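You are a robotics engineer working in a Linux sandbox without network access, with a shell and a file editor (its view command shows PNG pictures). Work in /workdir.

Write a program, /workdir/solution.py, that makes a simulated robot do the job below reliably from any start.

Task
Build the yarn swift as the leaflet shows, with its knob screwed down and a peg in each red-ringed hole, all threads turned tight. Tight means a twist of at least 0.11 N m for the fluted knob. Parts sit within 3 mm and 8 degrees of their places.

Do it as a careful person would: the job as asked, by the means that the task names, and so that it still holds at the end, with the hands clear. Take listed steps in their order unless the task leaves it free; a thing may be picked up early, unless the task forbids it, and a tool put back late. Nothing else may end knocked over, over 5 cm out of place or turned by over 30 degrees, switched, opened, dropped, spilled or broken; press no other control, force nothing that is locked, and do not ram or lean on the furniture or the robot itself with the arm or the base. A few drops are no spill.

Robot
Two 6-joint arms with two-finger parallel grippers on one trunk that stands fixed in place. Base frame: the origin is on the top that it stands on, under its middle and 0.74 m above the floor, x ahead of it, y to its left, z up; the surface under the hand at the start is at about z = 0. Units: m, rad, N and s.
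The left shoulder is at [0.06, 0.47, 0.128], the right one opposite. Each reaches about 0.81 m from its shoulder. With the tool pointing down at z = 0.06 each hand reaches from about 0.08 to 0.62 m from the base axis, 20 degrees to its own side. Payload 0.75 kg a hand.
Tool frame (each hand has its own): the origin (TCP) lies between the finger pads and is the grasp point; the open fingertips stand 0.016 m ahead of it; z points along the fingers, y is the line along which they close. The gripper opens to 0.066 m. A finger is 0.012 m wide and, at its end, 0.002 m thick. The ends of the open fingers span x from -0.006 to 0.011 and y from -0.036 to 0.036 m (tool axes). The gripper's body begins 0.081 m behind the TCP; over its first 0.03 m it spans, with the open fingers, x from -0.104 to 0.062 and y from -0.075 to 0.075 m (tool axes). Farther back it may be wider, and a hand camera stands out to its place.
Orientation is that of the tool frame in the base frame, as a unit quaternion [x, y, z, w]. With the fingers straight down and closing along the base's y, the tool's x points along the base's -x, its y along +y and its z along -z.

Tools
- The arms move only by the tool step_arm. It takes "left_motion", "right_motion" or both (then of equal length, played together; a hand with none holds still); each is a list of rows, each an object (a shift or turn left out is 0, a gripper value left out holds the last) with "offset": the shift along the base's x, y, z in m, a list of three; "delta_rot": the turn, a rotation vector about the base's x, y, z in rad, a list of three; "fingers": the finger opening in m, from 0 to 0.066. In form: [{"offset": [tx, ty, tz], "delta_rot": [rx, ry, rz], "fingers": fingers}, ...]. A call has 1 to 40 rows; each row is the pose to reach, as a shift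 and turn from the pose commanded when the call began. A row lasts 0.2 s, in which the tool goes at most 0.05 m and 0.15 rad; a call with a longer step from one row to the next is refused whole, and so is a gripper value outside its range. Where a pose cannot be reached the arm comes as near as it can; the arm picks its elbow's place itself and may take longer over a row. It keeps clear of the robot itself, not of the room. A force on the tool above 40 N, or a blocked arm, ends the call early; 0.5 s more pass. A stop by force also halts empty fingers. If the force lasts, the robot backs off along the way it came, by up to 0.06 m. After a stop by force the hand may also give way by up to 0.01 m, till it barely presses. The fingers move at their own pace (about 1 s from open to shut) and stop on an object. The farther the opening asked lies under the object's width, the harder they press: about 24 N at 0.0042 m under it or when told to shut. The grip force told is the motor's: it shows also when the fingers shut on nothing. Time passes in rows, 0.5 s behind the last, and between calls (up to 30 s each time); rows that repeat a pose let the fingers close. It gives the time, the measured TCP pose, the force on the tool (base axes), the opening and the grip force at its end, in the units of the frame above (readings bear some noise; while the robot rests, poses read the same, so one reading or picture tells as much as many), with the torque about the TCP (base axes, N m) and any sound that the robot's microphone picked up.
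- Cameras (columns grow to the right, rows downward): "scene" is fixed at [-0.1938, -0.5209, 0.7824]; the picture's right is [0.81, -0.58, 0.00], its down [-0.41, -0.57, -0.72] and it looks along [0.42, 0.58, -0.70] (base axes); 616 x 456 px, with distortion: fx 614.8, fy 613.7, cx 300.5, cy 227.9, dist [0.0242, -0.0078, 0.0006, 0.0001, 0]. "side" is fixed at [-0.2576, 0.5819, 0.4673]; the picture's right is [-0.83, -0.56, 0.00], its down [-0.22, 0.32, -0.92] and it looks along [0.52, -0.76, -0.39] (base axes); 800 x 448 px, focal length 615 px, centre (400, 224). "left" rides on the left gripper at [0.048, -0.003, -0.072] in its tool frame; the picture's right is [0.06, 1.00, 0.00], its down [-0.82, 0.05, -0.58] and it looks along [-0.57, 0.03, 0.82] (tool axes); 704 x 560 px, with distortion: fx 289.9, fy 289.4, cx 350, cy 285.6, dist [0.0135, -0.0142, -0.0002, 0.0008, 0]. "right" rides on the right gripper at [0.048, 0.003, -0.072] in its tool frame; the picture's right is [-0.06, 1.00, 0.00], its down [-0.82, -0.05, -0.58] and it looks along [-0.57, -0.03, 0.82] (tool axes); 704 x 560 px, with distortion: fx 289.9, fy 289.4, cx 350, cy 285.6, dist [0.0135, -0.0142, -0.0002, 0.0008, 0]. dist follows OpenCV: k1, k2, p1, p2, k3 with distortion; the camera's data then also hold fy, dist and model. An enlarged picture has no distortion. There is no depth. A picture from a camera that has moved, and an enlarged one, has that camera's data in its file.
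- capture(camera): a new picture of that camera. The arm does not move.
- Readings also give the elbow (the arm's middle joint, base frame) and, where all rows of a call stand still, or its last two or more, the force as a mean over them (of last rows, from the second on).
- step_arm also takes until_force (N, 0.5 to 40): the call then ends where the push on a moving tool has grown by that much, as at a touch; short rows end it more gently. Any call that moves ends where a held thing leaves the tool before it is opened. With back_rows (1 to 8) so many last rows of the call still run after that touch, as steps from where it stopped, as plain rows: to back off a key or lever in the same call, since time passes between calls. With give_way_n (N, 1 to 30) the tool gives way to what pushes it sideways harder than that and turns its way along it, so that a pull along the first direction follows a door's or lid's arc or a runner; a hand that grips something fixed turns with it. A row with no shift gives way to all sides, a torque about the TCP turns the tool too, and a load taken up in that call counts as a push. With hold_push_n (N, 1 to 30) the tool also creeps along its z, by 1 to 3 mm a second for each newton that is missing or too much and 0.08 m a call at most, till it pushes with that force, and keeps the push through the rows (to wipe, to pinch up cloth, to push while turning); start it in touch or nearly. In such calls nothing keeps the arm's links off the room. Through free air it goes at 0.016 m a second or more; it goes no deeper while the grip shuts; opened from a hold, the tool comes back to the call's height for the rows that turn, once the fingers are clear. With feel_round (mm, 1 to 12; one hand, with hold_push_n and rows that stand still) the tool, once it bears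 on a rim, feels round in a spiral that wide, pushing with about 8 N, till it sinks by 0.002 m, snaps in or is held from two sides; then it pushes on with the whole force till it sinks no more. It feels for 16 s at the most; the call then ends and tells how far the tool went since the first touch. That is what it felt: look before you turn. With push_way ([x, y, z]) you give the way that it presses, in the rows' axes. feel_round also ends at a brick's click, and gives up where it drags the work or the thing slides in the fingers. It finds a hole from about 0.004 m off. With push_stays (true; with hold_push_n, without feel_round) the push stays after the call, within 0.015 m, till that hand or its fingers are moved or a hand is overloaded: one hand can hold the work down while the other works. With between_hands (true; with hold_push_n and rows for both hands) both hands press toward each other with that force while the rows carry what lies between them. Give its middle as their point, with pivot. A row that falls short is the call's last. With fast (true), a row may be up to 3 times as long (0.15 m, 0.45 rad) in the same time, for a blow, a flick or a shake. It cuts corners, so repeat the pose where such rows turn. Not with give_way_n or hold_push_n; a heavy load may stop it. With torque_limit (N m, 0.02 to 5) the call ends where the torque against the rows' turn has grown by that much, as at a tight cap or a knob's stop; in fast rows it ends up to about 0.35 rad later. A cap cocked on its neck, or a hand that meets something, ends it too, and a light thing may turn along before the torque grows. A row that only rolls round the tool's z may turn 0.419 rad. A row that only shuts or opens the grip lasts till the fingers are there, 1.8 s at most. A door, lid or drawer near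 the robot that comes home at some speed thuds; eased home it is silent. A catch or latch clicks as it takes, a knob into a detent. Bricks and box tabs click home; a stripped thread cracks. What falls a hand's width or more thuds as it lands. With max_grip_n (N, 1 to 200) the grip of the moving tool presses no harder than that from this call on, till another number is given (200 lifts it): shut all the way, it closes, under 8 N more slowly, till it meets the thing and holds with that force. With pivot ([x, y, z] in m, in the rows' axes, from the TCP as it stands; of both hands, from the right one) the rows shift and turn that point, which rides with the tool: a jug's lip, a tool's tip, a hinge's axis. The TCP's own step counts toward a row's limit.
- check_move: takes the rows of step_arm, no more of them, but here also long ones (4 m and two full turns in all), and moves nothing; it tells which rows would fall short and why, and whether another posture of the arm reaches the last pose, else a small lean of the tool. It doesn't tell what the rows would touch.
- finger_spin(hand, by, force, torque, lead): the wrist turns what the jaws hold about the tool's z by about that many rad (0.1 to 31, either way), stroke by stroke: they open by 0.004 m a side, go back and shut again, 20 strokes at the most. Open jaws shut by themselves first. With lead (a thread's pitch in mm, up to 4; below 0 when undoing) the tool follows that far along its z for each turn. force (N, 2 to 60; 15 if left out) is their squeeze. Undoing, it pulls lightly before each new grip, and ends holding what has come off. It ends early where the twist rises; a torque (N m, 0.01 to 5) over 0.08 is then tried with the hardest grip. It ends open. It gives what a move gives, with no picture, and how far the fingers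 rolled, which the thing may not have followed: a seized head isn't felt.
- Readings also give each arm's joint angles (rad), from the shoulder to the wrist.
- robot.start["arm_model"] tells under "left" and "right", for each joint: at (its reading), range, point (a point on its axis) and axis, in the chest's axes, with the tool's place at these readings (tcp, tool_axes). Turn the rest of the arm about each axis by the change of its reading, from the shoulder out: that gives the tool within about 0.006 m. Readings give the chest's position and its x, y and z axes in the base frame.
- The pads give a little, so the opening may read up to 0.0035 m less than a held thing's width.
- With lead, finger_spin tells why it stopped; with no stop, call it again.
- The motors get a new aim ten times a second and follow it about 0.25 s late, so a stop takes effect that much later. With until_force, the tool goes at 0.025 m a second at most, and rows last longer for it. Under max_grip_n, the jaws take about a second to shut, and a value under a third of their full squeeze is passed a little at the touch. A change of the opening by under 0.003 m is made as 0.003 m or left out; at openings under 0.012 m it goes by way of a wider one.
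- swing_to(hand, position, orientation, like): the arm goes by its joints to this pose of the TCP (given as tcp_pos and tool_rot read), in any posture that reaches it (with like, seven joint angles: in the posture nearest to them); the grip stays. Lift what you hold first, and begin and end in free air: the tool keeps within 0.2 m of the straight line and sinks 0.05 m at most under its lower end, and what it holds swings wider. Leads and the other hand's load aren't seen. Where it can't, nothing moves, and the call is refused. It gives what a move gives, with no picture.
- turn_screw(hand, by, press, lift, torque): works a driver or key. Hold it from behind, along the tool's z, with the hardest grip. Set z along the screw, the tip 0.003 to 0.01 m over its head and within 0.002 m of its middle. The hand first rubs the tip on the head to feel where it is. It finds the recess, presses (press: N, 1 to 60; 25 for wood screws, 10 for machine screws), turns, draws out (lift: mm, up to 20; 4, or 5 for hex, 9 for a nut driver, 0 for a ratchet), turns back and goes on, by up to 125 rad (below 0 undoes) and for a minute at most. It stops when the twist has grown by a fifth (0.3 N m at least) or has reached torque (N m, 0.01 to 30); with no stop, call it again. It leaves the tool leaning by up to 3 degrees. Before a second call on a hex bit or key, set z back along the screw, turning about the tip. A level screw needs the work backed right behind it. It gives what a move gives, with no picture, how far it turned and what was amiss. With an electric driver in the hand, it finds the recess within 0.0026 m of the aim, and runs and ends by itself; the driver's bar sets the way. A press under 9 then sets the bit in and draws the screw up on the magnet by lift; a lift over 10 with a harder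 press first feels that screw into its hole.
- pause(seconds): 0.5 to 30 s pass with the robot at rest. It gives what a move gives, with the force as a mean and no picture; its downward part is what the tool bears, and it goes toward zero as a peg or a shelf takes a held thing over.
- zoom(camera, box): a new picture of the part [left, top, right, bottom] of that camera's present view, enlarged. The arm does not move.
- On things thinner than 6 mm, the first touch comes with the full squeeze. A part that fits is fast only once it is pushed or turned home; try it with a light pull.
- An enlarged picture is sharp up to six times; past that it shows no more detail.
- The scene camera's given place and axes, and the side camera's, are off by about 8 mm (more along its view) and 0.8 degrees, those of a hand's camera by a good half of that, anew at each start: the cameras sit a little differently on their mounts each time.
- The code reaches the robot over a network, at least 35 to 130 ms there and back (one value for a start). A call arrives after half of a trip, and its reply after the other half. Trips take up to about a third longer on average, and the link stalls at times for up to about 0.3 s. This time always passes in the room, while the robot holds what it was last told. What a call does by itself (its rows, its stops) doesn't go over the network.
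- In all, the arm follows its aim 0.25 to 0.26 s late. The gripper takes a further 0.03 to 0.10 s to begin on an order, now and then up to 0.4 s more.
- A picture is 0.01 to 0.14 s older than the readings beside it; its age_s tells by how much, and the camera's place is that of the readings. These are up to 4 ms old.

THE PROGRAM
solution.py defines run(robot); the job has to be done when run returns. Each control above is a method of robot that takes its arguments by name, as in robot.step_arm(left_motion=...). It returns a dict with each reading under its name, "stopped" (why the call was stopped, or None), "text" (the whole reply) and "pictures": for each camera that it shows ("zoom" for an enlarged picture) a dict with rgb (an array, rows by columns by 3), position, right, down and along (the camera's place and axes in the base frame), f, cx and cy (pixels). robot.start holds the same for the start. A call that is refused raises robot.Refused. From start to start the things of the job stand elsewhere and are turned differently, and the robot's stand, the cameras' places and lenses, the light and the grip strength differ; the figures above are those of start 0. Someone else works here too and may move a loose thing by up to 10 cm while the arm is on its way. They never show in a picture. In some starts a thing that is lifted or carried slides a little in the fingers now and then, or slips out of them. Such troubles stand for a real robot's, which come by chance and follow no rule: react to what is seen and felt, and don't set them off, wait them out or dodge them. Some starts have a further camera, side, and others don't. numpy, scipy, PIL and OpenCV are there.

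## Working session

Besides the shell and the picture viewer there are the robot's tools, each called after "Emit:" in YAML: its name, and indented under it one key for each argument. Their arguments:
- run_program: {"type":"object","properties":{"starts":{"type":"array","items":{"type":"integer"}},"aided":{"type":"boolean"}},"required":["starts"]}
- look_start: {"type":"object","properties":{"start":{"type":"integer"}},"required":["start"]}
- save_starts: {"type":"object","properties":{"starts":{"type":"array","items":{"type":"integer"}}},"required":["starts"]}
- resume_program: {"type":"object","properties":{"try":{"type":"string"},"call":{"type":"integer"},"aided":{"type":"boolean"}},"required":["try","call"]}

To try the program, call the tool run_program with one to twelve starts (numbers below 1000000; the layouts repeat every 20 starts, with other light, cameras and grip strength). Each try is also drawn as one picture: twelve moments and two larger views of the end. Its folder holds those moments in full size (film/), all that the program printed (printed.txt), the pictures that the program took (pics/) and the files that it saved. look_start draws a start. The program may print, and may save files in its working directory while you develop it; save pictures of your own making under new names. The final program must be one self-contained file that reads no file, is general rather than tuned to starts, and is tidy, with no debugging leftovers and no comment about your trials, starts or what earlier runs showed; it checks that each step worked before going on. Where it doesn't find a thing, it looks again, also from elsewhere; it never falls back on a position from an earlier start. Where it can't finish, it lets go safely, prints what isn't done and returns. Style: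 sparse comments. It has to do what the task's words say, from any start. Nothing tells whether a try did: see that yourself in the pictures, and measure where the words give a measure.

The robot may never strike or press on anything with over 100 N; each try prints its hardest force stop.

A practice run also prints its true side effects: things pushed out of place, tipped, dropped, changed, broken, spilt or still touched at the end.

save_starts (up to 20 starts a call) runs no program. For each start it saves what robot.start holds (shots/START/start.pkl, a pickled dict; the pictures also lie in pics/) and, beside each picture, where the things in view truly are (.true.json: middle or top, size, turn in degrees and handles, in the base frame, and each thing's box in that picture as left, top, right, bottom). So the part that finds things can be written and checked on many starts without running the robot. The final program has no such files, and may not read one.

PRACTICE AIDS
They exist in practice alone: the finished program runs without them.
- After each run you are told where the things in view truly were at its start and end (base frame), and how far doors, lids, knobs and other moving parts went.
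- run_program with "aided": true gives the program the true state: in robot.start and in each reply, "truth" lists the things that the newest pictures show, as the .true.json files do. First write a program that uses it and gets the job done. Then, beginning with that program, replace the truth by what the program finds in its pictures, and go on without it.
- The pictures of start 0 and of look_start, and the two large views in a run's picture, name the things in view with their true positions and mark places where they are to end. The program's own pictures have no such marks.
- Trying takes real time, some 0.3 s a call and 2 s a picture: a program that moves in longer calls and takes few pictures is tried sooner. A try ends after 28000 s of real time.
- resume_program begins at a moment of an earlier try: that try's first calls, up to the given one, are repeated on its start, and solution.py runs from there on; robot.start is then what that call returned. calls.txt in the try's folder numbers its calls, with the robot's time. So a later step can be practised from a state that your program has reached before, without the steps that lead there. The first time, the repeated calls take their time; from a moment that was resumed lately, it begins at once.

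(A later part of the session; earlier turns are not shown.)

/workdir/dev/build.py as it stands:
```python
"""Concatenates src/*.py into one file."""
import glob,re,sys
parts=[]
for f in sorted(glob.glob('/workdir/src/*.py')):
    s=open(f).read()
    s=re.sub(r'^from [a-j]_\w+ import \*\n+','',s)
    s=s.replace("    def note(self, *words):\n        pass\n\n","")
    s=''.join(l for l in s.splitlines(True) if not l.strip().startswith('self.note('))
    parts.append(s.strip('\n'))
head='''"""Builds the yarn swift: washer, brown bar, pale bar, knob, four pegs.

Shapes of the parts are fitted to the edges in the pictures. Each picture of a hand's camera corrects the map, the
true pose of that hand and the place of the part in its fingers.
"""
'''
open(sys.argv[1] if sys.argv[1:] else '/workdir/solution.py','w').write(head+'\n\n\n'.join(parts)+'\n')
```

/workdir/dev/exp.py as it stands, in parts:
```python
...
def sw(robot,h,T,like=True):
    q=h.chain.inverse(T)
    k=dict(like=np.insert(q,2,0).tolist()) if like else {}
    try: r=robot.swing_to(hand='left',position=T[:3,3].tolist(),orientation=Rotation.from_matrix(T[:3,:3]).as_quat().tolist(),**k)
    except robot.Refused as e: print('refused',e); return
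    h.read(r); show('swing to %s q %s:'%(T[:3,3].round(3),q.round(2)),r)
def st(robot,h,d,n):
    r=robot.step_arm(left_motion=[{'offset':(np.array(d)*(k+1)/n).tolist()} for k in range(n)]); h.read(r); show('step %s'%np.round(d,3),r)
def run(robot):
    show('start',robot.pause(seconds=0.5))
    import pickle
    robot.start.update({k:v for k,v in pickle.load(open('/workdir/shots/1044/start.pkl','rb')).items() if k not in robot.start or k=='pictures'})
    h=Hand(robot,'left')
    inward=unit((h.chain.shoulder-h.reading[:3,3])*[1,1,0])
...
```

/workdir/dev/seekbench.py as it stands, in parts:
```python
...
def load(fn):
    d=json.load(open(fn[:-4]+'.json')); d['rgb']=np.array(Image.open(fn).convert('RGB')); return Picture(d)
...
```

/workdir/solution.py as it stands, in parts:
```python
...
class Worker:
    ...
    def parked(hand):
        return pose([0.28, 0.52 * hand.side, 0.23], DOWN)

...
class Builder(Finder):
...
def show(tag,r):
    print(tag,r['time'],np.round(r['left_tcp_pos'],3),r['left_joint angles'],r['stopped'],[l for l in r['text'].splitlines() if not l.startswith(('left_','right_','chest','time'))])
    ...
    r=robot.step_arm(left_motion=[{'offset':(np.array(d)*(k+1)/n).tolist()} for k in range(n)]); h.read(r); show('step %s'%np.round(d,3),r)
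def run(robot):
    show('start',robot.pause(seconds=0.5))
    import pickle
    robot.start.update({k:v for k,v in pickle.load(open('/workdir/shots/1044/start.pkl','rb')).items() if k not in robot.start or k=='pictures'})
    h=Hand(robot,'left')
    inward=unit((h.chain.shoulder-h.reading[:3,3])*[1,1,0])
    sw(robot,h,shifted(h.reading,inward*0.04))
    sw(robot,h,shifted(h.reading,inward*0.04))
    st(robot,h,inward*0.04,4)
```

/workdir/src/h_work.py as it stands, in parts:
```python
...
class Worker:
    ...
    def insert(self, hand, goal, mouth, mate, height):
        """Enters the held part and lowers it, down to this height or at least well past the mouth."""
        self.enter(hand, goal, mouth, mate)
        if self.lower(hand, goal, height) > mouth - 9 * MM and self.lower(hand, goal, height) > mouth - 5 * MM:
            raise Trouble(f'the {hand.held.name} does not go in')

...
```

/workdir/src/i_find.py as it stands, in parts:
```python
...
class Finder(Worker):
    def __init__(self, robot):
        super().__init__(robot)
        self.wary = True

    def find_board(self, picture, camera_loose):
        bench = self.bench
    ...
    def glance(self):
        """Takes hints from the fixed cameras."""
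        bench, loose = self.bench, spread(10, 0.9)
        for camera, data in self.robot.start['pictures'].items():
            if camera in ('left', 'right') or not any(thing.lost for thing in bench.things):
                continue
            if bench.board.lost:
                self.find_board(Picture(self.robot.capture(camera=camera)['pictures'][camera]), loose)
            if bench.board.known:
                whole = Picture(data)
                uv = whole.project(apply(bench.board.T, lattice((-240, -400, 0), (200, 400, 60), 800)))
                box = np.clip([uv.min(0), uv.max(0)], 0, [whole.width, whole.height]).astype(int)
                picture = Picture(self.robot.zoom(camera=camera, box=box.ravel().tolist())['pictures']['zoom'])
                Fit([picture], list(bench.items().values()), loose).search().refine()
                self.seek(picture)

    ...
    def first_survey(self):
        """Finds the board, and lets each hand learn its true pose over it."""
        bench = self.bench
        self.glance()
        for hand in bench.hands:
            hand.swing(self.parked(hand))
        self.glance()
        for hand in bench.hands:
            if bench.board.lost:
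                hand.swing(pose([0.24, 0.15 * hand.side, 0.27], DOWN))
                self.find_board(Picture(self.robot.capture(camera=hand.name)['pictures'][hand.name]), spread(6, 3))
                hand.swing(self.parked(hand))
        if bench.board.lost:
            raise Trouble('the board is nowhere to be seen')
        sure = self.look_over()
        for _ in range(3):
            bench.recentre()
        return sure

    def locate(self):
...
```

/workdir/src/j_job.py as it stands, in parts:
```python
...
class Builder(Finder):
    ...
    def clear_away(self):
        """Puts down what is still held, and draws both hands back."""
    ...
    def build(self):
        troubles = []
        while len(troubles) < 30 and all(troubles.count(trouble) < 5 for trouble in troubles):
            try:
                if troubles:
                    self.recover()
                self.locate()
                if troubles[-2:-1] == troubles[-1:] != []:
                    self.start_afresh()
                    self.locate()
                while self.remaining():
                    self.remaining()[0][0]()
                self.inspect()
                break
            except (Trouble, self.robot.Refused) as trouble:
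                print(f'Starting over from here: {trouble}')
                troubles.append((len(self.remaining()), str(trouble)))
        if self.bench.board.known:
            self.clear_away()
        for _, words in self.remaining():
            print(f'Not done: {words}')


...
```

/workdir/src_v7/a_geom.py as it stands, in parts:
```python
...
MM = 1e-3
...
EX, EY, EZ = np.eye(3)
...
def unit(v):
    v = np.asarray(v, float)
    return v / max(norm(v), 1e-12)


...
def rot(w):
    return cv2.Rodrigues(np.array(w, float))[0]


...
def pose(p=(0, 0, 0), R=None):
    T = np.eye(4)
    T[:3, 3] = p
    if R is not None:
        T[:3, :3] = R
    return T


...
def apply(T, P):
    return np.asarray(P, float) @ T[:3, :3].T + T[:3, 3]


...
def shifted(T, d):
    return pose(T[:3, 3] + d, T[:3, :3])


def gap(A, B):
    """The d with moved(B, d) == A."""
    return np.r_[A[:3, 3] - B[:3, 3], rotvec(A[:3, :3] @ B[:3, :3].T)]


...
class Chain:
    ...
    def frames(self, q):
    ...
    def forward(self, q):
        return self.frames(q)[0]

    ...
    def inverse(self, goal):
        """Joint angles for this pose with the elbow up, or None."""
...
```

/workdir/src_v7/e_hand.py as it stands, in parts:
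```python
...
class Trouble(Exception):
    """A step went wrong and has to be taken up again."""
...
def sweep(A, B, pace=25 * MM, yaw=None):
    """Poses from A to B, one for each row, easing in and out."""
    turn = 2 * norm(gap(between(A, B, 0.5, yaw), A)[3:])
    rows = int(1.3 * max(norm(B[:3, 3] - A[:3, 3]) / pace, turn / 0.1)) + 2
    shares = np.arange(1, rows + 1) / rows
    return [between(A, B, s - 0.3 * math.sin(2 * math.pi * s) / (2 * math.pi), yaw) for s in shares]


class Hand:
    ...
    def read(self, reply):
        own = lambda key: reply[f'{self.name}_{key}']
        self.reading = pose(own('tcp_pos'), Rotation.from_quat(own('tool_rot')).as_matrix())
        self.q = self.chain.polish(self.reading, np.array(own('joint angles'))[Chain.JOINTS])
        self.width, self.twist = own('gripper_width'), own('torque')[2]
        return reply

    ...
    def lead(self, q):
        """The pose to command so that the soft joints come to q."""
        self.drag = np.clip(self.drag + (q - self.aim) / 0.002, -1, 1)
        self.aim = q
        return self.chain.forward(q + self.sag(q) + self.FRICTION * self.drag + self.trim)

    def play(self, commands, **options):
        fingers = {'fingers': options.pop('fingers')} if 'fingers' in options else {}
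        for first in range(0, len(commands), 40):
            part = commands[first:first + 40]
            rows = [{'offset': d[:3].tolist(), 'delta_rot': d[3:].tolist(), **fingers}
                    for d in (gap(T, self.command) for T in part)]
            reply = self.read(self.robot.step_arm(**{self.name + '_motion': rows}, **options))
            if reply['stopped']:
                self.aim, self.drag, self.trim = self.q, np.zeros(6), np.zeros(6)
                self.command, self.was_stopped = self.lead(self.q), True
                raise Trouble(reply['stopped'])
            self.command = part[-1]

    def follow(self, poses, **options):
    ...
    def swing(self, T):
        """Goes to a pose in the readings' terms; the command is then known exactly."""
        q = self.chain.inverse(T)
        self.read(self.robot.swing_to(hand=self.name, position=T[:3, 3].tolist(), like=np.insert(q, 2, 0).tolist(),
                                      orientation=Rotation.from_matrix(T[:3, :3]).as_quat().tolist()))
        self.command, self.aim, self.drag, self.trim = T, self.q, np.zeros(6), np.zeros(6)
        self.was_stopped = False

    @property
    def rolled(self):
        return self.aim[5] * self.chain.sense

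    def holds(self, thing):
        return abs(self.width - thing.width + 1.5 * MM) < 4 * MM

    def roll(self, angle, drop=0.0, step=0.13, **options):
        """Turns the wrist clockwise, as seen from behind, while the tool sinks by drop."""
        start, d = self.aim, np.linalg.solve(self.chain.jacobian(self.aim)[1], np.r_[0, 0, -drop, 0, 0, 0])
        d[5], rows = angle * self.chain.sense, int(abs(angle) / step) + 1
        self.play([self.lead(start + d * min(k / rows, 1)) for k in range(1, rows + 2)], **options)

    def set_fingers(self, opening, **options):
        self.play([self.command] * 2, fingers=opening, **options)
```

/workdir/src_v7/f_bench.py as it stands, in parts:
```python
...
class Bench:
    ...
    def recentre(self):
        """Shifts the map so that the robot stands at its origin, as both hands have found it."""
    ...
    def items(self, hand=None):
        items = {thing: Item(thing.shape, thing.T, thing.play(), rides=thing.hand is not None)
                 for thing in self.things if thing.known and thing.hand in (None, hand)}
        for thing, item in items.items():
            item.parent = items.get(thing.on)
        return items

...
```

Emit:
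resume_program:
  try: "048_start1044"
  call: 3

```text
start 1044: the program ran to its end; ended at 13 s after 4 calls; force stops 0; side effects: none; picture: runs/051_start1044/film.png
truly, at the start (base frame, m): swift base middle [0.325, 0.074, 0.044], turned -88.0 degrees; thick bearing washer middle [0.254, 0.188, 0.013], turned 165.0 degrees; brown swift arm middle [0.236, -0.251, 0.008], turned 175.0 degrees; pale swift arm middle [0.242, -0.056, 0.017], turned -3.0 degrees; skein peg middle [0.292, -0.171, 0.063], turned -90.0 degrees; skein peg middle [0.291, 0.289, 0.063], turned -90.0 degrees; skein peg middle [0.202, -0.171, 0.063], turned -90.0 degrees; skein peg middle [0.201, 0.289, 0.063], turned -90.0 degrees; fluted knob middle [0.244, -0.132, 0.02], turned 98.0 degrees; green felt board middle [0.257, 0.059, 0.013], turned -90.0 degrees; swift leaflet middle [0.53, 0.05, 0.133], turned -90.0 degrees
truly, at the end (base frame, m): swift base middle [0.325, 0.074, 0.044], turned -88.0 degrees; thick bearing washer middle [0.254, 0.188, 0.013], turned 165.0 degrees; brown swift arm middle [0.236, -0.251, 0.008], turned 175.0 degrees; pale swift arm middle [0.242, -0.056, 0.017], turned -3.0 degrees; skein peg middle [0.292, -0.171, 0.063], turned -90.0 degrees; skein peg middle [0.291, 0.289, 0.063], turned -90.0 degrees; skein peg middle [0.202, -0.171, 0.063], turned -90.0 degrees; skein peg middle [0.201, 0.289, 0.063], turned -90.0 degrees; fluted knob middle [0.244, -0.132, 0.02], turned 98.0 degrees; green felt board middle [0.257, 0.059, 0.013], turned -90.0 degrees; swift leaflet middle [0.53, 0.05, 0.133], turned -90.0 degrees
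start 8.0 [ 0.29  -0.006  0.201] [1.122, 0.922, 0.0, 0.169, 0.002, 2.114, 1.114] None []
swing to [0.272 0.03  0.201] q [1.12 0.53 0.89 0.   1.78 1.11]: 9.7 [0.286 0.002 0.207] [1.122, 0.976, 0.0, 0.037, 0.002, 2.211, 1.114] None []
swing to [0.268 0.038 0.207] q [1.12 0.52 0.9  0.   1.81 1.11]: 10.6 [0.285 0.    0.2  ] [1.122, 0.99, 0.0, 0.035, 0.007, 2.211, 1.114] None []
step [-0.017  0.036 -0.   ] 12.6 [0.285 0.    0.2  ] [1.122, 0.991, 0.0, 0.033, 0.007, 2.213, 1.114] stopped in row 4 (left hand): the arm was blocked; the commanded pose is now the measured one ["left joints allow a turn about the tool's z of: [0.0, 0.0]", 'stops so far: 1', 'stopped in row 4 (left hand): the arm was blocked; the commanded pose is now the measured one']
```

```bash
cd /workdir; python dev/exp.py <<'E'
def out(): return unit(apply(h.reading,h.chain.wrist)-h.chain.shoulder)
def down(): return unit(np.cross(np.cross(EZ,out()),out()))
print(out(),down())
st(robot,h,out()*0.012,3)
st(robot,h,down()*0.02,2)
st(robot,h,down()*0.02-out()*0.03,3)
st(robot,h,-out()*0.03-down()*0.03,3)
E
```

```text
(no output)
```

Emit:
resume_program:
  try: "048_start1044"
  call: 3

```text
start 1044: the program ran to its end; ended at 12 s after 5 calls; force stops 0; side effects: none; picture: runs/052_start1044/film.png
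truly, at the start (base frame, m): swift base middle [0.325, 0.074, 0.044], turned -88.0 degrees; thick bearing washer middle [0.254, 0.188, 0.013], turned 165.0 degrees; brown swift arm middle [0.236, -0.251, 0.008], turned 175.0 degrees; pale swift arm middle [0.242, -0.056, 0.017], turned -3.0 degrees; skein peg middle [0.292, -0.171, 0.063], turned -90.0 degrees; skein peg middle [0.291, 0.289, 0.063], turned -90.0 degrees; skein peg middle [0.202, -0.171, 0.063], turned -90.0 degrees; skein peg middle [0.201, 0.289, 0.063], turned -90.0 degrees; fluted knob middle [0.244, -0.132, 0.02], turned 98.0 degrees; green felt board middle [0.257, 0.059, 0.013], turned -90.0 degrees; swift leaflet middle [0.53, 0.05, 0.133], turned -90.0 degrees
truly, at the end (base frame, m): swift base middle [0.325, 0.074, 0.044], turned -88.0 degrees; thick bearing washer middle [0.254, 0.188, 0.013], turned 165.0 degrees; brown swift arm middle [0.236, -0.251, 0.008], turned 175.0 degrees; pale swift arm middle [0.242, -0.056, 0.017], turned -3.0 degrees; skein peg middle [0.292, -0.171, 0.063], turned -90.0 degrees; skein peg middle [0.291, 0.289, 0.063], turned -90.0 degrees; skein peg middle [0.202, -0.171, 0.063], turned -90.0 degrees; skein peg middle [0.201, 0.289, 0.063], turned -90.0 degrees; fluted knob middle [0.244, -0.132, 0.02], turned 98.0 degrees; green felt board middle [0.257, 0.059, 0.013], turned -90.0 degrees; swift leaflet middle [0.53, 0.05, 0.133], turned -90.0 degrees
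start 8.0 [ 0.29  -0.006  0.201] [1.122, 0.922, 0.0, 0.169, 0.002, 2.114, 1.114] None []
[ 0.38830062 -0.80400861  0.4503252 ] [ 0.1958433  -0.40550978 -0.89286461]
step [ 0.005 -0.01   0.005] 8.9 [ 0.29  -0.006  0.202] [1.122, 0.922, 0.0, 0.169, 0.002, 2.114, 1.114] None ['left hand out of reach, approached as far as the arm can: row 1 (row 1: the arm is stretched; short by 0.004 m and 0.0 rad)', "left joints allow a turn about the tool's z of: [4.014, -1.92]"]
step [ 0.004 -0.008 -0.018] 10.1 [ 0.292 -0.012  0.187] [1.122, 0.96, 0.0, 0.145, 0.002, 2.101, 1.114] None ["left joints allow a turn about the tool's z of: [4.014, -1.92]"]
step [-0.008  0.017 -0.031] 11.0 [ 0.292 -0.012  0.192] [1.122, 0.99, 0.0, 0.065, 0.002, 2.133, 1.114] None ['left hand out of reach, approached as far as the arm can: row 1 (row 1: joint 3 at its end (1 is at the shoulder); short by 0.01 m and 0.0 rad)', "left joints allow a turn about the tool's z of: [4.014, -1.92]"]
step [-0.017  0.036  0.014] 11.9 [ 0.292 -0.012  0.187] [1.122, 1.009, 0.0, 0.042, 0.002, 2.147, 1.114] None ['left hand out of reach, approached as far as the arm can: row 1 (row 1: joint 3 at its end (1 is at the shoulder); short by 0.012 m and 0.0 rad)', "left joints allow a turn about the tool's z of: [4.014, -1.92]"]
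```

```bash
cd /workdir; python dev/exp.py <<'E'
def out(): return unit(apply(h.reading,h.chain.wrist)-h.chain.shoulder)
def pitch(steps):
    axis=h.chain.frames(h.q)[2][4]; T=h.reading; w=apply(T,h.chain.wrist); rows=[]
    for phi,d in steps:
        P=pose(w+out()*d,rot(axis*phi))@pose(-w)@T; g=gap(P,T)
        rows.append({'offset':g[:3].tolist(),'delta_rot':g[3:].tolist()})
    r=robot.step_arm(left_motion=rows); h.read(r); show('pitch %s'%steps,r)
pitch([(-0.1,0),(-0.2,0),(-0.3,0)])
pitch([(0,0.002)])
pitch([(0.14,0.001)])
pitch([(0.14,0.0)])
pitch([(0,-0.003),(0,-0.006)])
pitch([(0,-0.01),(0,-0.02)])
E
```

```text
(no output)
```

Emit:
resume_program:
  try: "048_start1044"
  call: 3

```text
start 1044: the program ran to its end; ended at 14 s after 7 calls; force stops 0; side effects: none; picture: runs/053_start1044/film.png
truly, at the start (base frame, m): swift base middle [0.325, 0.074, 0.044], turned -88.0 degrees; thick bearing washer middle [0.254, 0.188, 0.013], turned 165.0 degrees; brown swift arm middle [0.236, -0.251, 0.008], turned 175.0 degrees; pale swift arm middle [0.242, -0.056, 0.017], turned -3.0 degrees; skein peg middle [0.292, -0.171, 0.063], turned -90.0 degrees; skein peg middle [0.291, 0.289, 0.063], turned -90.0 degrees; skein peg middle [0.202, -0.171, 0.063], turned -90.0 degrees; skein peg middle [0.201, 0.289, 0.063], turned -90.0 degrees; fluted knob middle [0.244, -0.132, 0.02], turned 98.0 degrees; green felt board middle [0.257, 0.059, 0.013], turned -90.0 degrees; swift leaflet middle [0.53, 0.05, 0.133], turned -90.0 degrees
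truly, at the end (base frame, m): swift base middle [0.325, 0.074, 0.044], turned -88.0 degrees; thick bearing washer middle [0.254, 0.188, 0.013], turned 165.0 degrees; brown swift arm middle [0.236, -0.251, 0.008], turned 175.0 degrees; pale swift arm middle [0.242, -0.056, 0.017], turned -3.0 degrees; skein peg middle [0.292, -0.171, 0.063], turned -90.0 degrees; skein peg middle [0.291, 0.289, 0.063], turned -90.0 degrees; skein peg middle [0.202, -0.171, 0.063], turned -90.0 degrees; skein peg middle [0.201, 0.289, 0.063], turned -90.0 degrees; fluted knob middle [0.244, -0.132, 0.02], turned 98.0 degrees; green felt board middle [0.257, 0.059, 0.013], turned -90.0 degrees; swift leaflet middle [0.53, 0.05, 0.133], turned -90.0 degrees
start 8.0 [ 0.29  -0.006  0.201] [1.122, 0.922, 0.0, 0.169, 0.002, 2.114, 1.114] None []
pitch [(-0.1, 0), (-0.2, 0), (-0.3, 0)] 9.5 [ 0.315 -0.059  0.207] [1.122, 0.972, 0.0, 0.063, 0.002, 1.866, 1.114] None ["left joints allow a turn about the tool's z of: [4.014, -1.92]"]
pitch [(0, 0.002)] 10.4 [ 0.315 -0.061  0.203] [1.122, 0.939, 0.0, 0.148, 0.002, 1.82, 1.114] None ["left joints allow a turn about the tool's z of: [4.014, -1.92]"]
pitch [(0.14, 0.001)] 11.2 [ 0.304 -0.037  0.206] [1.122, 0.901, 0.0, 0.199, 0.003, 1.925, 1.114] None ["left joints allow a turn about the tool's z of: [0.0, 0.0]"]
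pitch [(0.14, 0.0)] 12.1 [ 0.302 -0.033  0.209] [1.121, 0.888, 0.0, 0.209, 0.003, 1.937, 1.114] None ['left hand out of reach, approached as far as the arm can: row 1 (row 1: the arm is stretched; short by 0.025 m and 0.14 rad)', "left joints allow a turn about the tool's z of: [4.014, -1.92]"]
pitch [(0, -0.003), (0, -0.006)] 13.2 [ 0.301 -0.031  0.203] [1.121, 0.99, 0.0, 0.023, 0.003, 2.04, 1.114] None ["left joints allow a turn about the tool's z of: [4.014, -1.92]"]
pitch [(0, -0.01), (0, -0.02)] 14.2 [ 0.3   -0.029  0.198] [1.121, 1.0, 0.0, 0.021, 0.002, 2.053, 1.114] None ["left joints allow a turn about the tool's z of: [4.014, -1.92]"]
```

```bash
cd /workdir; python dev/exp.py <<'E'
def out(): return unit(apply(h.reading,h.chain.wrist)-h.chain.shoulder)
def mk(steps):
    axis=h.chain.frames(h.q)[2][4]; T=h.reading; w=apply(T,h.chain.wrist); rows=[]
    for phi,d in steps:
        P=pose(w+out()*d,rot(axis*phi))@pose(-w)@T; g=gap(P,T)
        rows.append({'offset':g[:3].tolist(),'delta_rot':g[3:].tolist()})
    return rows
def pitch(steps):
    r=robot.step_arm(left_motion=mk(steps)); h.read(r); show('pitch %s'%steps[-1:],r)
def check(steps):
    r=robot.check_move(left_motion=mk(steps)); print('check',steps[:3],r['text'][:230].replace('\n',' | '))
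    return r
pitch([(0,0.001*k) for k in range(1,6)])
sw(robot,h,shifted(h.reading,inward*0.04))
if h.q[2]<0.3:
    pitch([(-0.1,0),(-0.2,0),(-0.3,0)])
    pitch([(0,0.001*k) for k in range(1,12)])
    for d in (0,-0.001,-0.002,-0.004,-0.008):
        r=check([(0.14,d),(0.28,2*d-0.002),(0.28,-0.03)])
    print({k:v for k,v in r.items() if k not in('text','pictures')})
    pitch([(0.14,-0.002),(0.28,-0.006),(0.28,-0.03)])
E
```

```text
(no output)
```

Emit:
resume_program:
  try: "048_start1044"
  call: 3

```text
start 1044: the program ran to its end; ended at 17 s after 11 calls; force stops 0; side effects: none; picture: runs/054_start1044/film.png
truly, at the start (base frame, m): swift base middle [0.325, 0.074, 0.044], turned -88.0 degrees; thick bearing washer middle [0.254, 0.188, 0.013], turned 165.0 degrees; brown swift arm middle [0.236, -0.251, 0.008], turned 175.0 degrees; pale swift arm middle [0.242, -0.056, 0.017], turned -3.0 degrees; skein peg middle [0.292, -0.171, 0.063], turned -90.0 degrees; skein peg middle [0.291, 0.289, 0.063], turned -90.0 degrees; skein peg middle [0.202, -0.171, 0.063], turned -90.0 degrees; skein peg middle [0.201, 0.289, 0.063], turned -90.0 degrees; fluted knob middle [0.244, -0.132, 0.02], turned 98.0 degrees; green felt board middle [0.257, 0.059, 0.013], turned -90.0 degrees; swift leaflet middle [0.53, 0.05, 0.133], turned -90.0 degrees
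truly, at the end (base frame, m): swift base middle [0.325, 0.074, 0.044], turned -88.0 degrees; thick bearing washer middle [0.254, 0.188, 0.013], turned 165.0 degrees; brown swift arm middle [0.236, -0.251, 0.008], turned 175.0 degrees; pale swift arm middle [0.242, -0.056, 0.017], turned -3.0 degrees; skein peg middle [0.292, -0.171, 0.063], turned -90.0 degrees; skein peg middle [0.291, 0.289, 0.063], turned -90.0 degrees; skein peg middle [0.202, -0.171, 0.063], turned -90.0 degrees; skein peg middle [0.201, 0.289, 0.063], turned -90.0 degrees; fluted knob middle [0.244, -0.132, 0.02], turned 98.0 degrees; green felt board middle [0.257, 0.059, 0.013], turned -90.0 degrees; swift leaflet middle [0.53, 0.05, 0.133], turned -90.0 degrees
start 8.0 [ 0.29  -0.006  0.201] [1.122, 0.922, 0.0, 0.169, 0.002, 2.114, 1.114] None []
pitch [(0, 0.005)] 9.5 [ 0.289 -0.004  0.21 ] [1.122, 0.885, 0.0, 0.209, 0.002, 2.096, 1.114] None ['left hand out of reach, approached as far as the arm can: row 4 (row 4: the arm is stretched; short by 0.004 m and 0.0 rad)', "left joints allow a turn about the tool's z of: [4.014, -1.92]"]
swing to [0.271 0.032 0.21 ] q [ 1.12  0.52  0.88 -0.    1.79  1.11]: 11.1 [0.286 0.001 0.207] [1.122, 0.984, 0.0, 0.014, 0.002, 2.217, 1.114] None []
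pitch [(-0.3, 0)] 12.4 [0.286 0.001 0.206] [1.122, 0.984, 0.0, 0.021, 0.002, 2.215, 1.114] None ["left joints allow a turn about the tool's z of: [4.014, -1.92]"]
pitch [(0, 0.011)] 15.2 [ 0.304 -0.036  0.207] [1.122, 0.984, 0.0, 0.023, 0.002, 2.005, 1.114] None ["left joints allow a turn about the tool's z of: [4.014, -1.92]"]
check [(0.14, 0), (0.28, -0.002), (0.28, -0.03)] every row is in reach
check [(0.14, -0.001), (0.28, -0.004), (0.28, -0.03)] every row is in reach
check [(0.14, -0.002), (0.28, -0.006), (0.28, -0.03)] every row is in reach
check [(0.14, -0.004), (0.28, -0.01), (0.28, -0.03)] every row is in reach
check [(0.14, -0.008), (0.28, -0.018000000000000002), (0.28, -0.03)] every row is in reach
{'stopped': None, 'every row is in reach': ''}
pitch [(0.28, -0.03)] 17.3 [0.286 0.001 0.206] [1.122, 0.984, 0.0, 0.023, 0.0, 2.211, 1.114] None ["left joints allow a turn about the tool's z of: [4.014, -1.92]"]
```

```bash
cd /workdir; python dev/exp.py <<'E'
def unlock():
    q=h.q.copy(); T0=h.chain.forward(q)
    top=h.chain.limits[4,1]
    a=q.copy(); a[4]=top
    bend=0.7-q[2]
    path=[q+(a-q)*s for s in (0.5,1)]+[a+np.array([0,-0.5,1,0,0,0])*bend*s for s in np.arange(1,9)/8]
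    rows=[{'offset':d[:3].tolist(),'delta_rot':d[3:].tolist()} for d in (gap(h.chain.forward(p),T0) for p in path)]
    r=robot.step_arm(left_motion=rows); h.read(r); show('unlock',r)
T=h.reading
unlock()
if h.q[2]>0.4:
    sw(robot,h,shifted(T,inward*0.04))
E
```

```text
(no output)
```

Emit:
resume_program:
  try: "048_start1044"
  call: 3

```text
start 1044: the program ran to its end; ended at 12 s after 3 calls; force stops 0; side effects: none; picture: runs/055_start1044/film.png
truly, at the start (base frame, m): swift base middle [0.325, 0.074, 0.044], turned -88.0 degrees; thick bearing washer middle [0.254, 0.188, 0.013], turned 165.0 degrees; brown swift arm middle [0.236, -0.251, 0.008], turned 175.0 degrees; pale swift arm middle [0.242, -0.056, 0.017], turned -3.0 degrees; skein peg middle [0.292, -0.171, 0.063], turned -90.0 degrees; skein peg middle [0.291, 0.289, 0.063], turned -90.0 degrees; skein peg middle [0.202, -0.171, 0.063], turned -90.0 degrees; skein peg middle [0.201, 0.289, 0.063], turned -90.0 degrees; fluted knob middle [0.244, -0.132, 0.02], turned 98.0 degrees; green felt board middle [0.257, 0.059, 0.013], turned -90.0 degrees; swift leaflet middle [0.53, 0.05, 0.133], turned -90.0 degrees
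truly, at the end (base frame, m): swift base middle [0.325, 0.074, 0.044], turned -88.0 degrees; thick bearing washer middle [0.254, 0.188, 0.013], turned 165.0 degrees; brown swift arm middle [0.236, -0.251, 0.008], turned 175.0 degrees; pale swift arm middle [0.242, -0.056, 0.017], turned -3.0 degrees; skein peg middle [0.292, -0.171, 0.063], turned -90.0 degrees; skein peg middle [0.291, 0.289, 0.063], turned -90.0 degrees; skein peg middle [0.202, -0.171, 0.063], turned -90.0 degrees; skein peg middle [0.201, 0.289, 0.063], turned -90.0 degrees; fluted knob middle [0.244, -0.132, 0.02], turned 98.0 degrees; green felt board middle [0.257, 0.059, 0.013], turned -90.0 degrees; swift leaflet middle [0.53, 0.05, 0.133], turned -90.0 degrees
start 8.0 [ 0.29  -0.006  0.201] [1.122, 0.922, 0.0, 0.169, 0.002, 2.114, 1.114] None []
unlock 10.7 [0.252 0.072 0.211] [1.121, 0.644, 0.0, 0.719, 0.002, 2.187, 1.11] None ["left joints allow a turn about the tool's z of: [0.0, 0.0]"]
swing to [0.272 0.03  0.201] q [1.12 0.53 0.89 0.   1.78 1.11]: 12.0 [0.272 0.028 0.184] [1.121, 0.569, 0.0, 0.887, 0.002, 1.785, 1.11] None []
```

```bash
cd /workdir; cp -r src src_v8; cat dev/ed.py | head -20; python - <<'E'
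import sys; sys.path.insert(0,'dev')
def sub(fn,a,b,n=1):
    s=open('src/'+fn).read(); assert s.count(a)==n,(fn,a,s.count(a)); open('src/'+fn,'w').write(s.replace(a,b))
sub('e_hand.py','''            reply = self.read(self.robot.step_arm(**{self.name + '_motion': rows}, **options))
            if reply['stopped']:
                self.aim, self.drag, self.trim = self.q, np.zeros(6), np.zeros(6)
                self.command, self.was_stopped = self.lead(self.q), True
                raise Trouble(reply['stopped'])
            self.command = part[-1]
''','''            self.heed(self.robot.step_arm(**{self.name + '_motion': rows}, **options))
            self.command = part[-1]
''')
sub('e_hand.py','''    def play(self, commands, **options):
''','''    def heed(self, reply):
        if self.read(reply)['stopped']:
            self.aim, self.drag, self.trim = self.q, np.zeros(6), np.zeros(6)
            self.command, self.was_stopped = self.lead(self.q), True
            raise Trouble(reply['stopped'])

    def play(self, commands, **options):
''')
sub('e_hand.py','''        """Goes to a pose in the readings' terms; the command is then known exactly."""
        q = self.chain.inverse(T)
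        self.read(self.robot.swing_to(''','''        """Goes to a nearby pose in the readings' terms; the command is then known exactly."""
        q = self.chain.inverse(T)
        if q is None:
            raise Trouble('out of reach')
        self.heed(self.robot.swing_to(''')
sub('e_hand.py','''        self.was_stopped = False

''','''        self.was_stopped = False

    @property
    def stretched(self):
        return self.q[2] < self.chain.straight + 0.15

    def bend_elbow(self):
        """A stretched elbow may fold the wrong way; while the wrist stays at its stop, it cannot."""
        tip = np.eye(6)[4] * (self.chain.limits[4, 1] - self.q[4])
        bend = np.array([0, -0.5, 1, 0, 0, 0]) * (self.chain.straight + 0.5 - self.q[2])
        way = [self.q + tip * min(k / 4, 1) + bend * max(k - 4, 0) / 8 for k in range(1, 13)]
        self.command = self.reading
        self.play([self.chain.forward(q) for q in way])
        if self.stretched:
            raise Trouble(f'the {self.name} elbow does not bend')

    def glide(self, T):
        """Goes straight to a pose in the readings' terms."""
        if self.stretched:
            self.bend_elbow()
        self.play(sweep(self.command, T, 30 * MM))
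        self.swing(T)

''')
sub('i_find.py','hand.swing(','hand.glide(',3)
sub('i_find.py','self.wary = True\n\n    def find_board','self.wary, self.surveyed = True, False\n\n    def find_board')
sub('i_find.py','''            bench.recentre()
        return sure''','''            bench.recentre()
        self.surveyed = True
        return sure''')
sub('i_find.py','''        if bench.board.lost:
            wanted -= self.first_survey()''','''        if not self.surveyed:
            wanted -= self.first_survey()''')
sub('j_job.py','if self.bench.board.known:\n            self.clear_away()','if self.surveyed:\n            self.clear_away()')
E
awk 'length>120' src/*.py; grep -n "swing(" src/*.py
```

```text
def sub(fn,a,b,n=1):
    fn='/workdir/'+fn; s=open(fn).read(); assert s.count(a)>=1,(fn,a); open(fn,'w').write(s.replace(a,b) if n==0 else s.replace(a,b,n))
def cut(fn,start,end,new):
    fn='/workdir/'+fn; s=open(fn).read(); a=s.index(start); b=s.index(end,a) if end else len(s); open(fn,'w').write(s[:a]+new+s[b:])
src/e_hand.py:160:    def swing(self, T):
src/e_hand.py:189:        self.swing(T)
src/h_work.py:33:            hand.swing(hand.lead(hand.aim))
src/h_work.py:43:            hand.swing(self.parked(hand))
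```

Emit:
save_starts:
  starts: [2000,2002,2004,2007,2011,2013,2016,2019,2020,2022,2024,2027,2031,2033,2036,2039,2040,2042,2044,2047]

```text
shots/2000: start.pkl, pics/000_scene.true.json, pics/000_right.true.json, pics/000_left.true.json, pics/000_side.true.json
shots/2002: start.pkl, pics/000_scene.true.json, pics/000_right.true.json, pics/000_left.true.json, pics/000_side.true.json
shots/2004: start.pkl, pics/000_scene.true.json, pics/000_right.true.json, pics/000_left.true.json, pics/000_side.true.json
shots/2007: start.pkl, pics/000_scene.true.json, pics/000_right.true.json, pics/000_left.true.json, pics/000_side.true.json
shots/2011: start.pkl, pics/000_scene.true.json, pics/000_right.true.json, pics/000_left.true.json, pics/000_side.true.json
shots/2013: start.pkl, pics/000_scene.true.json, pics/000_right.true.json, pics/000_left.true.json, pics/000_side.true.json
shots/2016: start.pkl, pics/000_scene.true.json, pics/000_right.true.json, pics/000_left.true.json, pics/000_side.true.json
shots/2019: start.pkl, pics/000_scene.true.json, pics/000_right.true.json, pics/000_left.true.json, pics/000_side.true.json
shots/2020: start.pkl, pics/000_scene.true.json, pics/000_right.true.json, pics/000_left.true.json, pics/000_side.true.json
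shots/2022: start.pkl, pics/000_scene.true.json, pics/000_right.true.json, pics/000_left.true.json, pics/000_side.true.json
shots/2024: start.pkl, pics/000_scene.true.json, pics/000_right.true.json, pics/000_left.true.json, pics/000_side.true.json
shots/2027: start.pkl, pics/000_scene.true.json, pics/000_right.true.json, pics/000_left.true.json, pics/000_side.true.json
shots/2031: start.pkl, pics/000_scene.true.json, pics/000_right.true.json, pics/000_left.true.json, pics/000_side.true.json
shots/2033: start.pkl, pics/000_scene.true.json, pics/000_right.true.json, pics/000_left.true.json, pics/000_side.true.json
shots/2036: start.pkl, pics/000_scene.true.json, pics/000_right.true.json, pics/000_left.true.json, pics/000_side.true.json
shots/2039: start.pkl, pics/000_scene.true.json, pics/000_right.true.json, pics/000_left.true.json, pics/000_side.true.json
shots/2040: start.pkl, pics/000_scene.true.json, pics/000_right.true.json, pics/000_left.true.json, pics/000_side.true.json
shots/2042: start.pkl, pics/000_scene.true.json, pics/000_right.true.json, pics/000_left.true.json, pics/000_side.true.json
shots/2044: start.pkl, pics/000_scene.true.json, pics/000_right.true.json, pics/000_left.true.json, pics/000_side.true.json
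shots/2047: start.pkl, pics/000_scene.true.json, pics/000_right.true.json, pics/000_left.true.json, pics/000_side.true.json
```

Emit:
save_starts:
  starts: [2051,2053,2056,2059,2060,2062,2064,2067,2071,2073,2076,2079,2080,2082,2084,2087,2091,2093,2096,2099]

```text
shots/2051: start.pkl, pics/000_scene.true.json, pics/000_right.true.json, pics/000_left.true.json, pics/000_side.true.json
shots/2053: start.pkl, pics/000_scene.true.json, pics/000_right.true.json, pics/000_left.true.json, pics/000_side.true.json
shots/2056: start.pkl, pics/000_scene.true.json, pics/000_right.true.json, pics/000_left.true.json, pics/000_side.true.json
shots/2059: start.pkl, pics/000_scene.true.json, pics/000_right.true.json, pics/000_left.true.json, pics/000_side.true.json
shots/2060: start.pkl, pics/000_scene.true.json, pics/000_right.true.json, pics/000_left.true.json, pics/000_side.true.json
shots/2062: start.pkl, pics/000_scene.true.json, pics/000_right.true.json, pics/000_left.true.json, pics/000_side.true.json
shots/2064: start.pkl, pics/000_scene.true.json, pics/000_right.true.json, pics/000_left.true.json, pics/000_side.true.json
shots/2067: start.pkl, pics/000_scene.true.json, pics/000_right.true.json, pics/000_left.true.json, pics/000_side.true.json
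shots/2071: start.pkl, pics/000_scene.true.json, pics/000_right.true.json, pics/000_left.true.json, pics/000_side.true.json
shots/2073: start.pkl, pics/000_scene.true.json, pics/000_right.true.json, pics/000_left.true.json, pics/000_side.true.json
shots/2076: start.pkl, pics/000_scene.true.json, pics/000_right.true.json, pics/000_left.true.json, pics/000_side.true.json
shots/2079: start.pkl, pics/000_scene.true.json, pics/000_right.true.json, pics/000_left.true.json, pics/000_side.true.json
shots/2080: start.pkl, pics/000_scene.true.json, pics/000_right.true.json, pics/000_left.true.json, pics/000_side.true.json
shots/2082: start.pkl, pics/000_scene.true.json, pics/000_right.true.json, pics/000_left.true.json, pics/000_side.true.json
shots/2084: start.pkl, pics/000_scene.true.json, pics/000_right.true.json, pics/000_left.true.json, pics/000_side.true.json
shots/2087: start.pkl, pics/000_scene.true.json, pics/000_right.true.json, pics/000_left.true.json, pics/000_side.true.json
shots/2091: start.pkl, pics/000_scene.true.json, pics/000_right.true.json, pics/000_left.true.json, pics/000_side.true.json
shots/2093: start.pkl, pics/000_scene.true.json, pics/000_right.true.json, pics/000_left.true.json, pics/000_side.true.json
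shots/2096: start.pkl, pics/000_scene.true.json, pics/000_right.true.json, pics/000_left.true.json, pics/000_side.true.json
shots/2099: start.pkl, pics/000_scene.true.json, pics/000_right.true.json, pics/000_left.true.json, pics/000_side.true.json
```

```bash
cd /workdir; python - <<'E'
import glob,pickle,numpy as np,sys
rows=[]
for f in glob.glob('shots/*/start.pkl'):
    s=pickle.load(open(f,'rb'))
    rows.append((s['left_joint angles'][3],int(f.split('/')[1]),s['left_joint angles'][5],*s['left_tcp_pos'],*s['right_tcp_pos'],s['right_joint angles'][3]))
rows.sort()
for r in rows[:16]: print(np.round(r,3).tolist())
A=np.array(rows); print(len(A)); print(A.min(0).round(3).tolist(),A.max(0).round(3).tolist())
E
python dev/build.py; python - <<'E'
s=open('/workdir/solution.py').read()
s=s[:s.index('def run(robot):')]+'''def run(robot):
    b=Builder(robot)
    for h in b.bench.hands:
        q=h.q[2]; h.glide(b.parked(h)); print(h.name,round(q,3),'->',round(h.q[2],3),h.reading[:3,3].round(3))
'''
open('/workdir/solution.py','w').write(s)
E
```

```text
[0.18, 1044.0, 2.108, 0.289, -0.005, 0.209, 0.298, -0.295, 0.316, 1.454]
[0.264, 2011.0, 2.147, 0.288, 0.027, 0.269, 0.326, -0.261, 0.251, 1.562]
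[0.297, 59.0, 2.054, 0.288, -0.001, 0.224, 0.299, -0.293, 0.31, 1.477]
[0.309, 11.0, 2.046, 0.288, -0.001, 0.227, 0.286, -0.209, 0.316, 1.26]
[0.323, 7.0, 2.11, 0.288, 0.026, 0.266, 0.292, -0.2, 0.28, 1.377]
[0.351, 2084.0, 2.028, 0.288, 0.0, 0.225, 0.314, -0.277, 0.331, 1.299]
[0.389, 2073.0, 2.012, 0.35, 0.038, 0.225, 0.4, -0.365, 0.229, 1.571]
[0.412, 2091.0, 1.995, 0.288, 0.002, 0.226, 0.305, -0.286, 0.336, 1.325]
[0.464, 42.0, 2.044, 0.287, 0.029, 0.26, 0.381, -0.253, 0.226, 1.44]
[0.475, 44.0, 1.97, 0.287, 0.006, 0.225, 0.289, -0.303, 0.318, 1.491]
[0.478, 40.0, 1.967, 0.287, 0.006, 0.224, 0.369, -0.47, 0.272, 1.592]
[0.489, 2007.0, 1.962, 0.35, 0.042, 0.225, 0.298, -0.192, 0.306, 1.218]
[0.49, 2033.0, 1.963, 0.35, 0.043, 0.224, 0.297, -0.295, 0.332, 1.388]
[0.494, 4.0, 1.963, 0.349, 0.044, 0.225, 0.318, -0.271, 0.307, 1.384]
[0.496, 2056.0, 2.021, 0.287, 0.027, 0.255, 0.302, -0.29, 0.31, 1.466]
[0.525, 2051.0, 1.946, 0.288, 0.009, 0.224, 0.341, -0.242, 0.269, 1.398]
82
[0.18, 0.0, 1.491, 0.28, -0.005, 0.202, 0.258, -0.47, 0.226, 1.075] [1.737, 2099.0, 2.147, 0.396, 0.607, 0.288, 0.429, -0.139, 0.356, 1.672]
```

```bash
cd /workdir; python dev/build.py; cp solution.py dev/single_056.py; python -c "import ast;ast.parse(open('solution.py').read())"
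```

```text
(no output)
```

Emit:
run_program:
  starts: [1044,2011,2084,2073,2016,2019]

```text
start 1044: the program ran to its end; ended at 808 s after 383 calls; force stops 0; side effects: none; picture: runs/058_start1044/film.png
truly, at the start (base frame, m): swift base middle [0.325, 0.074, 0.044], turned -88.0 degrees; thick bearing washer middle [0.254, 0.188, 0.013], turned 165.0 degrees; brown swift arm middle [0.236, -0.251, 0.008], turned 175.0 degrees; pale swift arm middle [0.242, -0.056, 0.017], turned -3.0 degrees; skein peg middle [0.292, -0.171, 0.063], turned -90.0 degrees; skein peg middle [0.291, 0.289, 0.063], turned -90.0 degrees; skein peg middle [0.202, -0.171, 0.063], turned -90.0 degrees; skein peg middle [0.201, 0.289, 0.063], turned -90.0 degrees; fluted knob middle [0.244, -0.132, 0.02], turned 98.0 degrees; green felt board middle [0.257, 0.059, 0.013], turned -90.0 degrees; swift leaflet middle [0.53, 0.05, 0.133], turned -90.0 degrees
truly, at the end (base frame, m): swift base middle [0.29, 0.076, 0.044], turned -83.0 degrees; thick bearing washer middle [0.289, 0.076, 0.047], turned 150.0 degrees; brown swift arm middle [0.29, 0.076, 0.059], turned 30.0 degrees; pale swift arm middle [0.29, 0.076, 0.059], turned -58.0 degrees; skein peg middle [0.182, 0.013, 0.105], turned -76.0 degrees; skein peg middle [0.397, 0.139, 0.105], turned -91.0 degrees; skein peg middle [0.357, -0.031, 0.103], turned -90.0 degrees; skein peg middle [0.223, 0.182, 0.106], turned -106.0 degrees; fluted knob middle [0.29, 0.076, 0.079], turned -16.0 degrees

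start 2011: the program ran to its end; ended at 632 s after 311 calls; force stops 0; side effects: none; picture: runs/058_start2011/film.png
truly, at the start (base frame, m): swift base middle [0.35, -0.05, 0.044], turned -90.0 degrees; thick bearing washer middle [0.409, 0.063, 0.013], turned 101.0 degrees; brown swift arm middle [0.249, 0.259, 0.015], turned 94.0 degrees; pale swift arm middle [0.475, -0.05, 0.017], turned -90.0 degrees; skein peg middle [0.395, -0.28, 0.063], turned -90.0 degrees; skein peg middle [0.395, 0.18, 0.063], turned -90.0 degrees; skein peg middle [0.305, -0.28, 0.063], turned -90.0 degrees; skein peg middle [0.305, 0.18, 0.063], turned -90.0 degrees; fluted knob middle [0.468, -0.263, 0.02], turned -67.0 degrees; green felt board middle [0.36, -0.05, 0.013], turned -90.0 degrees; swift leaflet middle [0.632, -0.066, 0.133], turned -90.0 degrees
truly, at the end (base frame, m): swift base middle [0.35, -0.05, 0.044], turned -90.0 degrees; thick bearing washer middle [0.351, -0.05, 0.047], turned 128.0 degrees; brown swift arm middle [0.35, -0.05, 0.059], turned 105.0 degrees; pale swift arm middle [0.351, -0.05, 0.059], turned -165.0 degrees; skein peg middle [0.383, -0.171, 0.105], turned -76.0 degrees; skein peg middle [0.23, -0.083, 0.105], turned -112.0 degrees; skein peg middle [0.471, -0.018, 0.105], turned -89.0 degrees; skein peg middle [0.317, 0.07, 0.105], turned -104.0 degrees; fluted knob middle [0.35, -0.05, 0.079], turned -23.0 degrees

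start 2084: the program ran to its end; ended at 783 s after 387 calls; force stops 0; side effects: none; picture: runs/058_start2084/film.png
truly, at the start (base frame, m): swift base middle [0.325, 0.074, 0.044], turned -88.0 degrees; thick bearing washer middle [0.255, 0.188, 0.013], turned 165.0 degrees; brown swift arm middle [0.236, -0.251, 0.008], turned 175.0 degrees; pale swift arm middle [0.242, -0.056, 0.017], turned -3.0 degrees; skein peg middle [0.292, -0.171, 0.063], turned -90.0 degrees; skein peg middle [0.291, 0.289, 0.063], turned -90.0 degrees; skein peg middle [0.202, -0.172, 0.063], turned -90.0 degrees; skein peg middle [0.201, 0.288, 0.063], turned -90.0 degrees; fluted knob middle [0.244, -0.132, 0.02], turned 98.0 degrees; green felt board middle [0.257, 0.059, 0.013], turned -90.0 degrees; swift leaflet middle [0.53, 0.05, 0.133], turned -90.0 degrees
truly, at the end (base frame, m): swift base middle [0.289, 0.076, 0.044], turned -85.0 degrees; thick bearing washer middle [0.288, 0.076, 0.047], turned 150.0 degrees; brown swift arm middle [0.289, 0.075, 0.059], turned 29.0 degrees; pale swift arm middle [0.289, 0.075, 0.059], turned -61.0 degrees; skein peg middle [0.179, 0.015, 0.105], turned -60.0 degrees; skein peg middle [0.228, 0.183, 0.107], turned -117.0 degrees; skein peg middle [0.35, -0.035, 0.103], turned -95.0 degrees; skein peg middle [0.397, 0.136, 0.105], turned -76.0 degrees; fluted knob middle [0.289, 0.076, 0.079], turned -30.0 degrees

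start 2073: the program ran to its end; ended at 769 s after 366 calls; force stops 0; side effects: none; picture: runs/058_start2073/film.png
truly, at the start (base frame, m): swift base middle [0.346, -0.023, 0.044], turned 7.0 degrees; thick bearing washer middle [0.412, 0.146, 0.013], turned -151.0 degrees; brown swift arm middle [0.235, 0.0, 0.017], turned -90.0 degrees; pale swift arm middle [0.475, 0.0, 0.017], turned -90.0 degrees; skein peg middle [0.395, -0.23, 0.063], turned -90.0 degrees; skein peg middle [0.395, 0.23, 0.063], turned -90.0 degrees; skein peg middle [0.305, -0.23, 0.063], turned -90.0 degrees; skein peg middle [0.305, 0.23, 0.063], turned -90.0 degrees; fluted knob middle [0.359, -0.145, 0.02], turned 158.0 degrees; green felt board middle [0.36, 0.0, 0.013], turned -90.0 degrees; swift leaflet middle [0.63, -0.02, 0.133], turned -90.0 degrees
truly, at the end (base frame, m): swift base middle [0.346, -0.023, 0.044], turned 7.0 degrees; thick bearing washer middle [0.346, -0.023, 0.047], turned -174.0 degrees; brown swift arm middle [0.346, -0.023, 0.059], turned -58.0 degrees; pale swift arm middle [0.346, -0.023, 0.059], turned -147.0 degrees; skein peg middle [0.411, -0.13, 0.105], turned -90.0 degrees; skein peg middle [0.281, 0.083, 0.105], turned -119.0 degrees; skein peg middle [0.24, -0.091, 0.105], turned -74.0 degrees; skein peg middle [0.451, 0.044, 0.105], turned -89.0 degrees; fluted knob middle [0.346, -0.023, 0.079], turned 144.0 degrees
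Starting over from here: the knob is not where it was

start 2016: the program ran to its end; ended at 741 s after 359 calls; force stops 0; side effects: none; picture: runs/058_start2016/film.png
truly, at the start (base frame, m): swift base middle [0.361, -0.042, 0.044], turned -74.0 degrees; thick bearing washer middle [0.284, 0.082, 0.013], turned -122.0 degrees; brown swift arm middle [0.133, -0.104, 0.016], turned -73.0 degrees; pale swift arm middle [0.4, 0.269, 0.017], turned 91.0 degrees; skein peg middle [0.344, -0.177, 0.063], turned -89.0 degrees; skein peg middle [0.336, 0.282, 0.063], turned -89.0 degrees; skein peg middle [0.254, -0.179, 0.063], turned -89.0 degrees; skein peg middle [0.246, 0.281, 0.063], turned -89.0 degrees; fluted knob middle [0.421, -0.168, 0.02], turned -57.0 degrees; green felt board middle [0.305, 0.052, 0.013], turned -89.0 degrees; swift leaflet middle [0.58, 0.05, 0.133], turned -90.0 degrees
truly, at the end (base frame, m): swift base middle [0.34, -0.02, 0.044], turned -66.0 degrees; thick bearing washer middle [0.339, -0.02, 0.047], turned -97.0 degrees; brown swift arm middle [0.34, -0.021, 0.059], turned -137.0 degrees; pale swift arm middle [0.34, -0.021, 0.059], turned -45.0 degrees; skein peg middle [0.428, -0.111, 0.103], turned -89.0 degrees; skein peg middle [0.252, 0.067, 0.107], turned -120.0 degrees; skein peg middle [0.249, -0.107, 0.105], turned -89.0 degrees; skein peg middle [0.43, 0.065, 0.105], turned -90.0 degrees; fluted knob middle [0.34, -0.02, 0.079], turned -82.0 degrees

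start 2019: the program ran to its end; ended at 720 s after 358 calls; force stops 0; side effects: none; picture: runs/058_start2019/film.png
truly, at the start (base frame, m): swift base middle [0.3, 0.0, 0.044], turned -90.0 degrees; thick bearing washer middle [0.422, 0.224, 0.013], turned 161.0 degrees; brown swift arm middle [0.15, -0.1, 0.017], turned -79.0 degrees; pale swift arm middle [0.425, 0.0, 0.017], turned -90.0 degrees; skein peg middle [0.345, -0.23, 0.063], turned -90.0 degrees; skein peg middle [0.345, 0.23, 0.063], turned -90.0 degrees; skein peg middle [0.255, -0.23, 0.063], turned -90.0 degrees; skein peg middle [0.255, 0.23, 0.063], turned -90.0 degrees; fluted knob middle [0.448, -0.223, 0.02], turned -91.0 degrees; door lever middle [0.722, 0.712, 0.281], turned to -0.0 degrees (shut 0.0, open 40.0)
truly, at the end (base frame, m): swift base middle [0.299, -0.001, 0.044], turned -91.0 degrees; thick bearing washer middle [0.299, -0.002, 0.047], turned 126.0 degrees; brown swift arm middle [0.299, -0.002, 0.059], turned -106.0 degrees; pale swift arm middle [0.299, -0.001, 0.059], turned -16.0 degrees; skein peg middle [0.265, -0.122, 0.105], turned -75.0 degrees; skein peg middle [0.178, 0.032, 0.103], turned -116.0 degrees; skein peg middle [0.418, -0.035, 0.107], turned -65.0 degrees; skein peg middle [0.333, 0.119, 0.105], turned -93.0 degrees; fluted knob middle [0.299, -0.001, 0.079], turned -99.0 degrees
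truly, parts that move: door lever turns from 0 (shut) to 40 (open) degrees: -0 at the start, -0 to -0 on the way, -0 at the end
```

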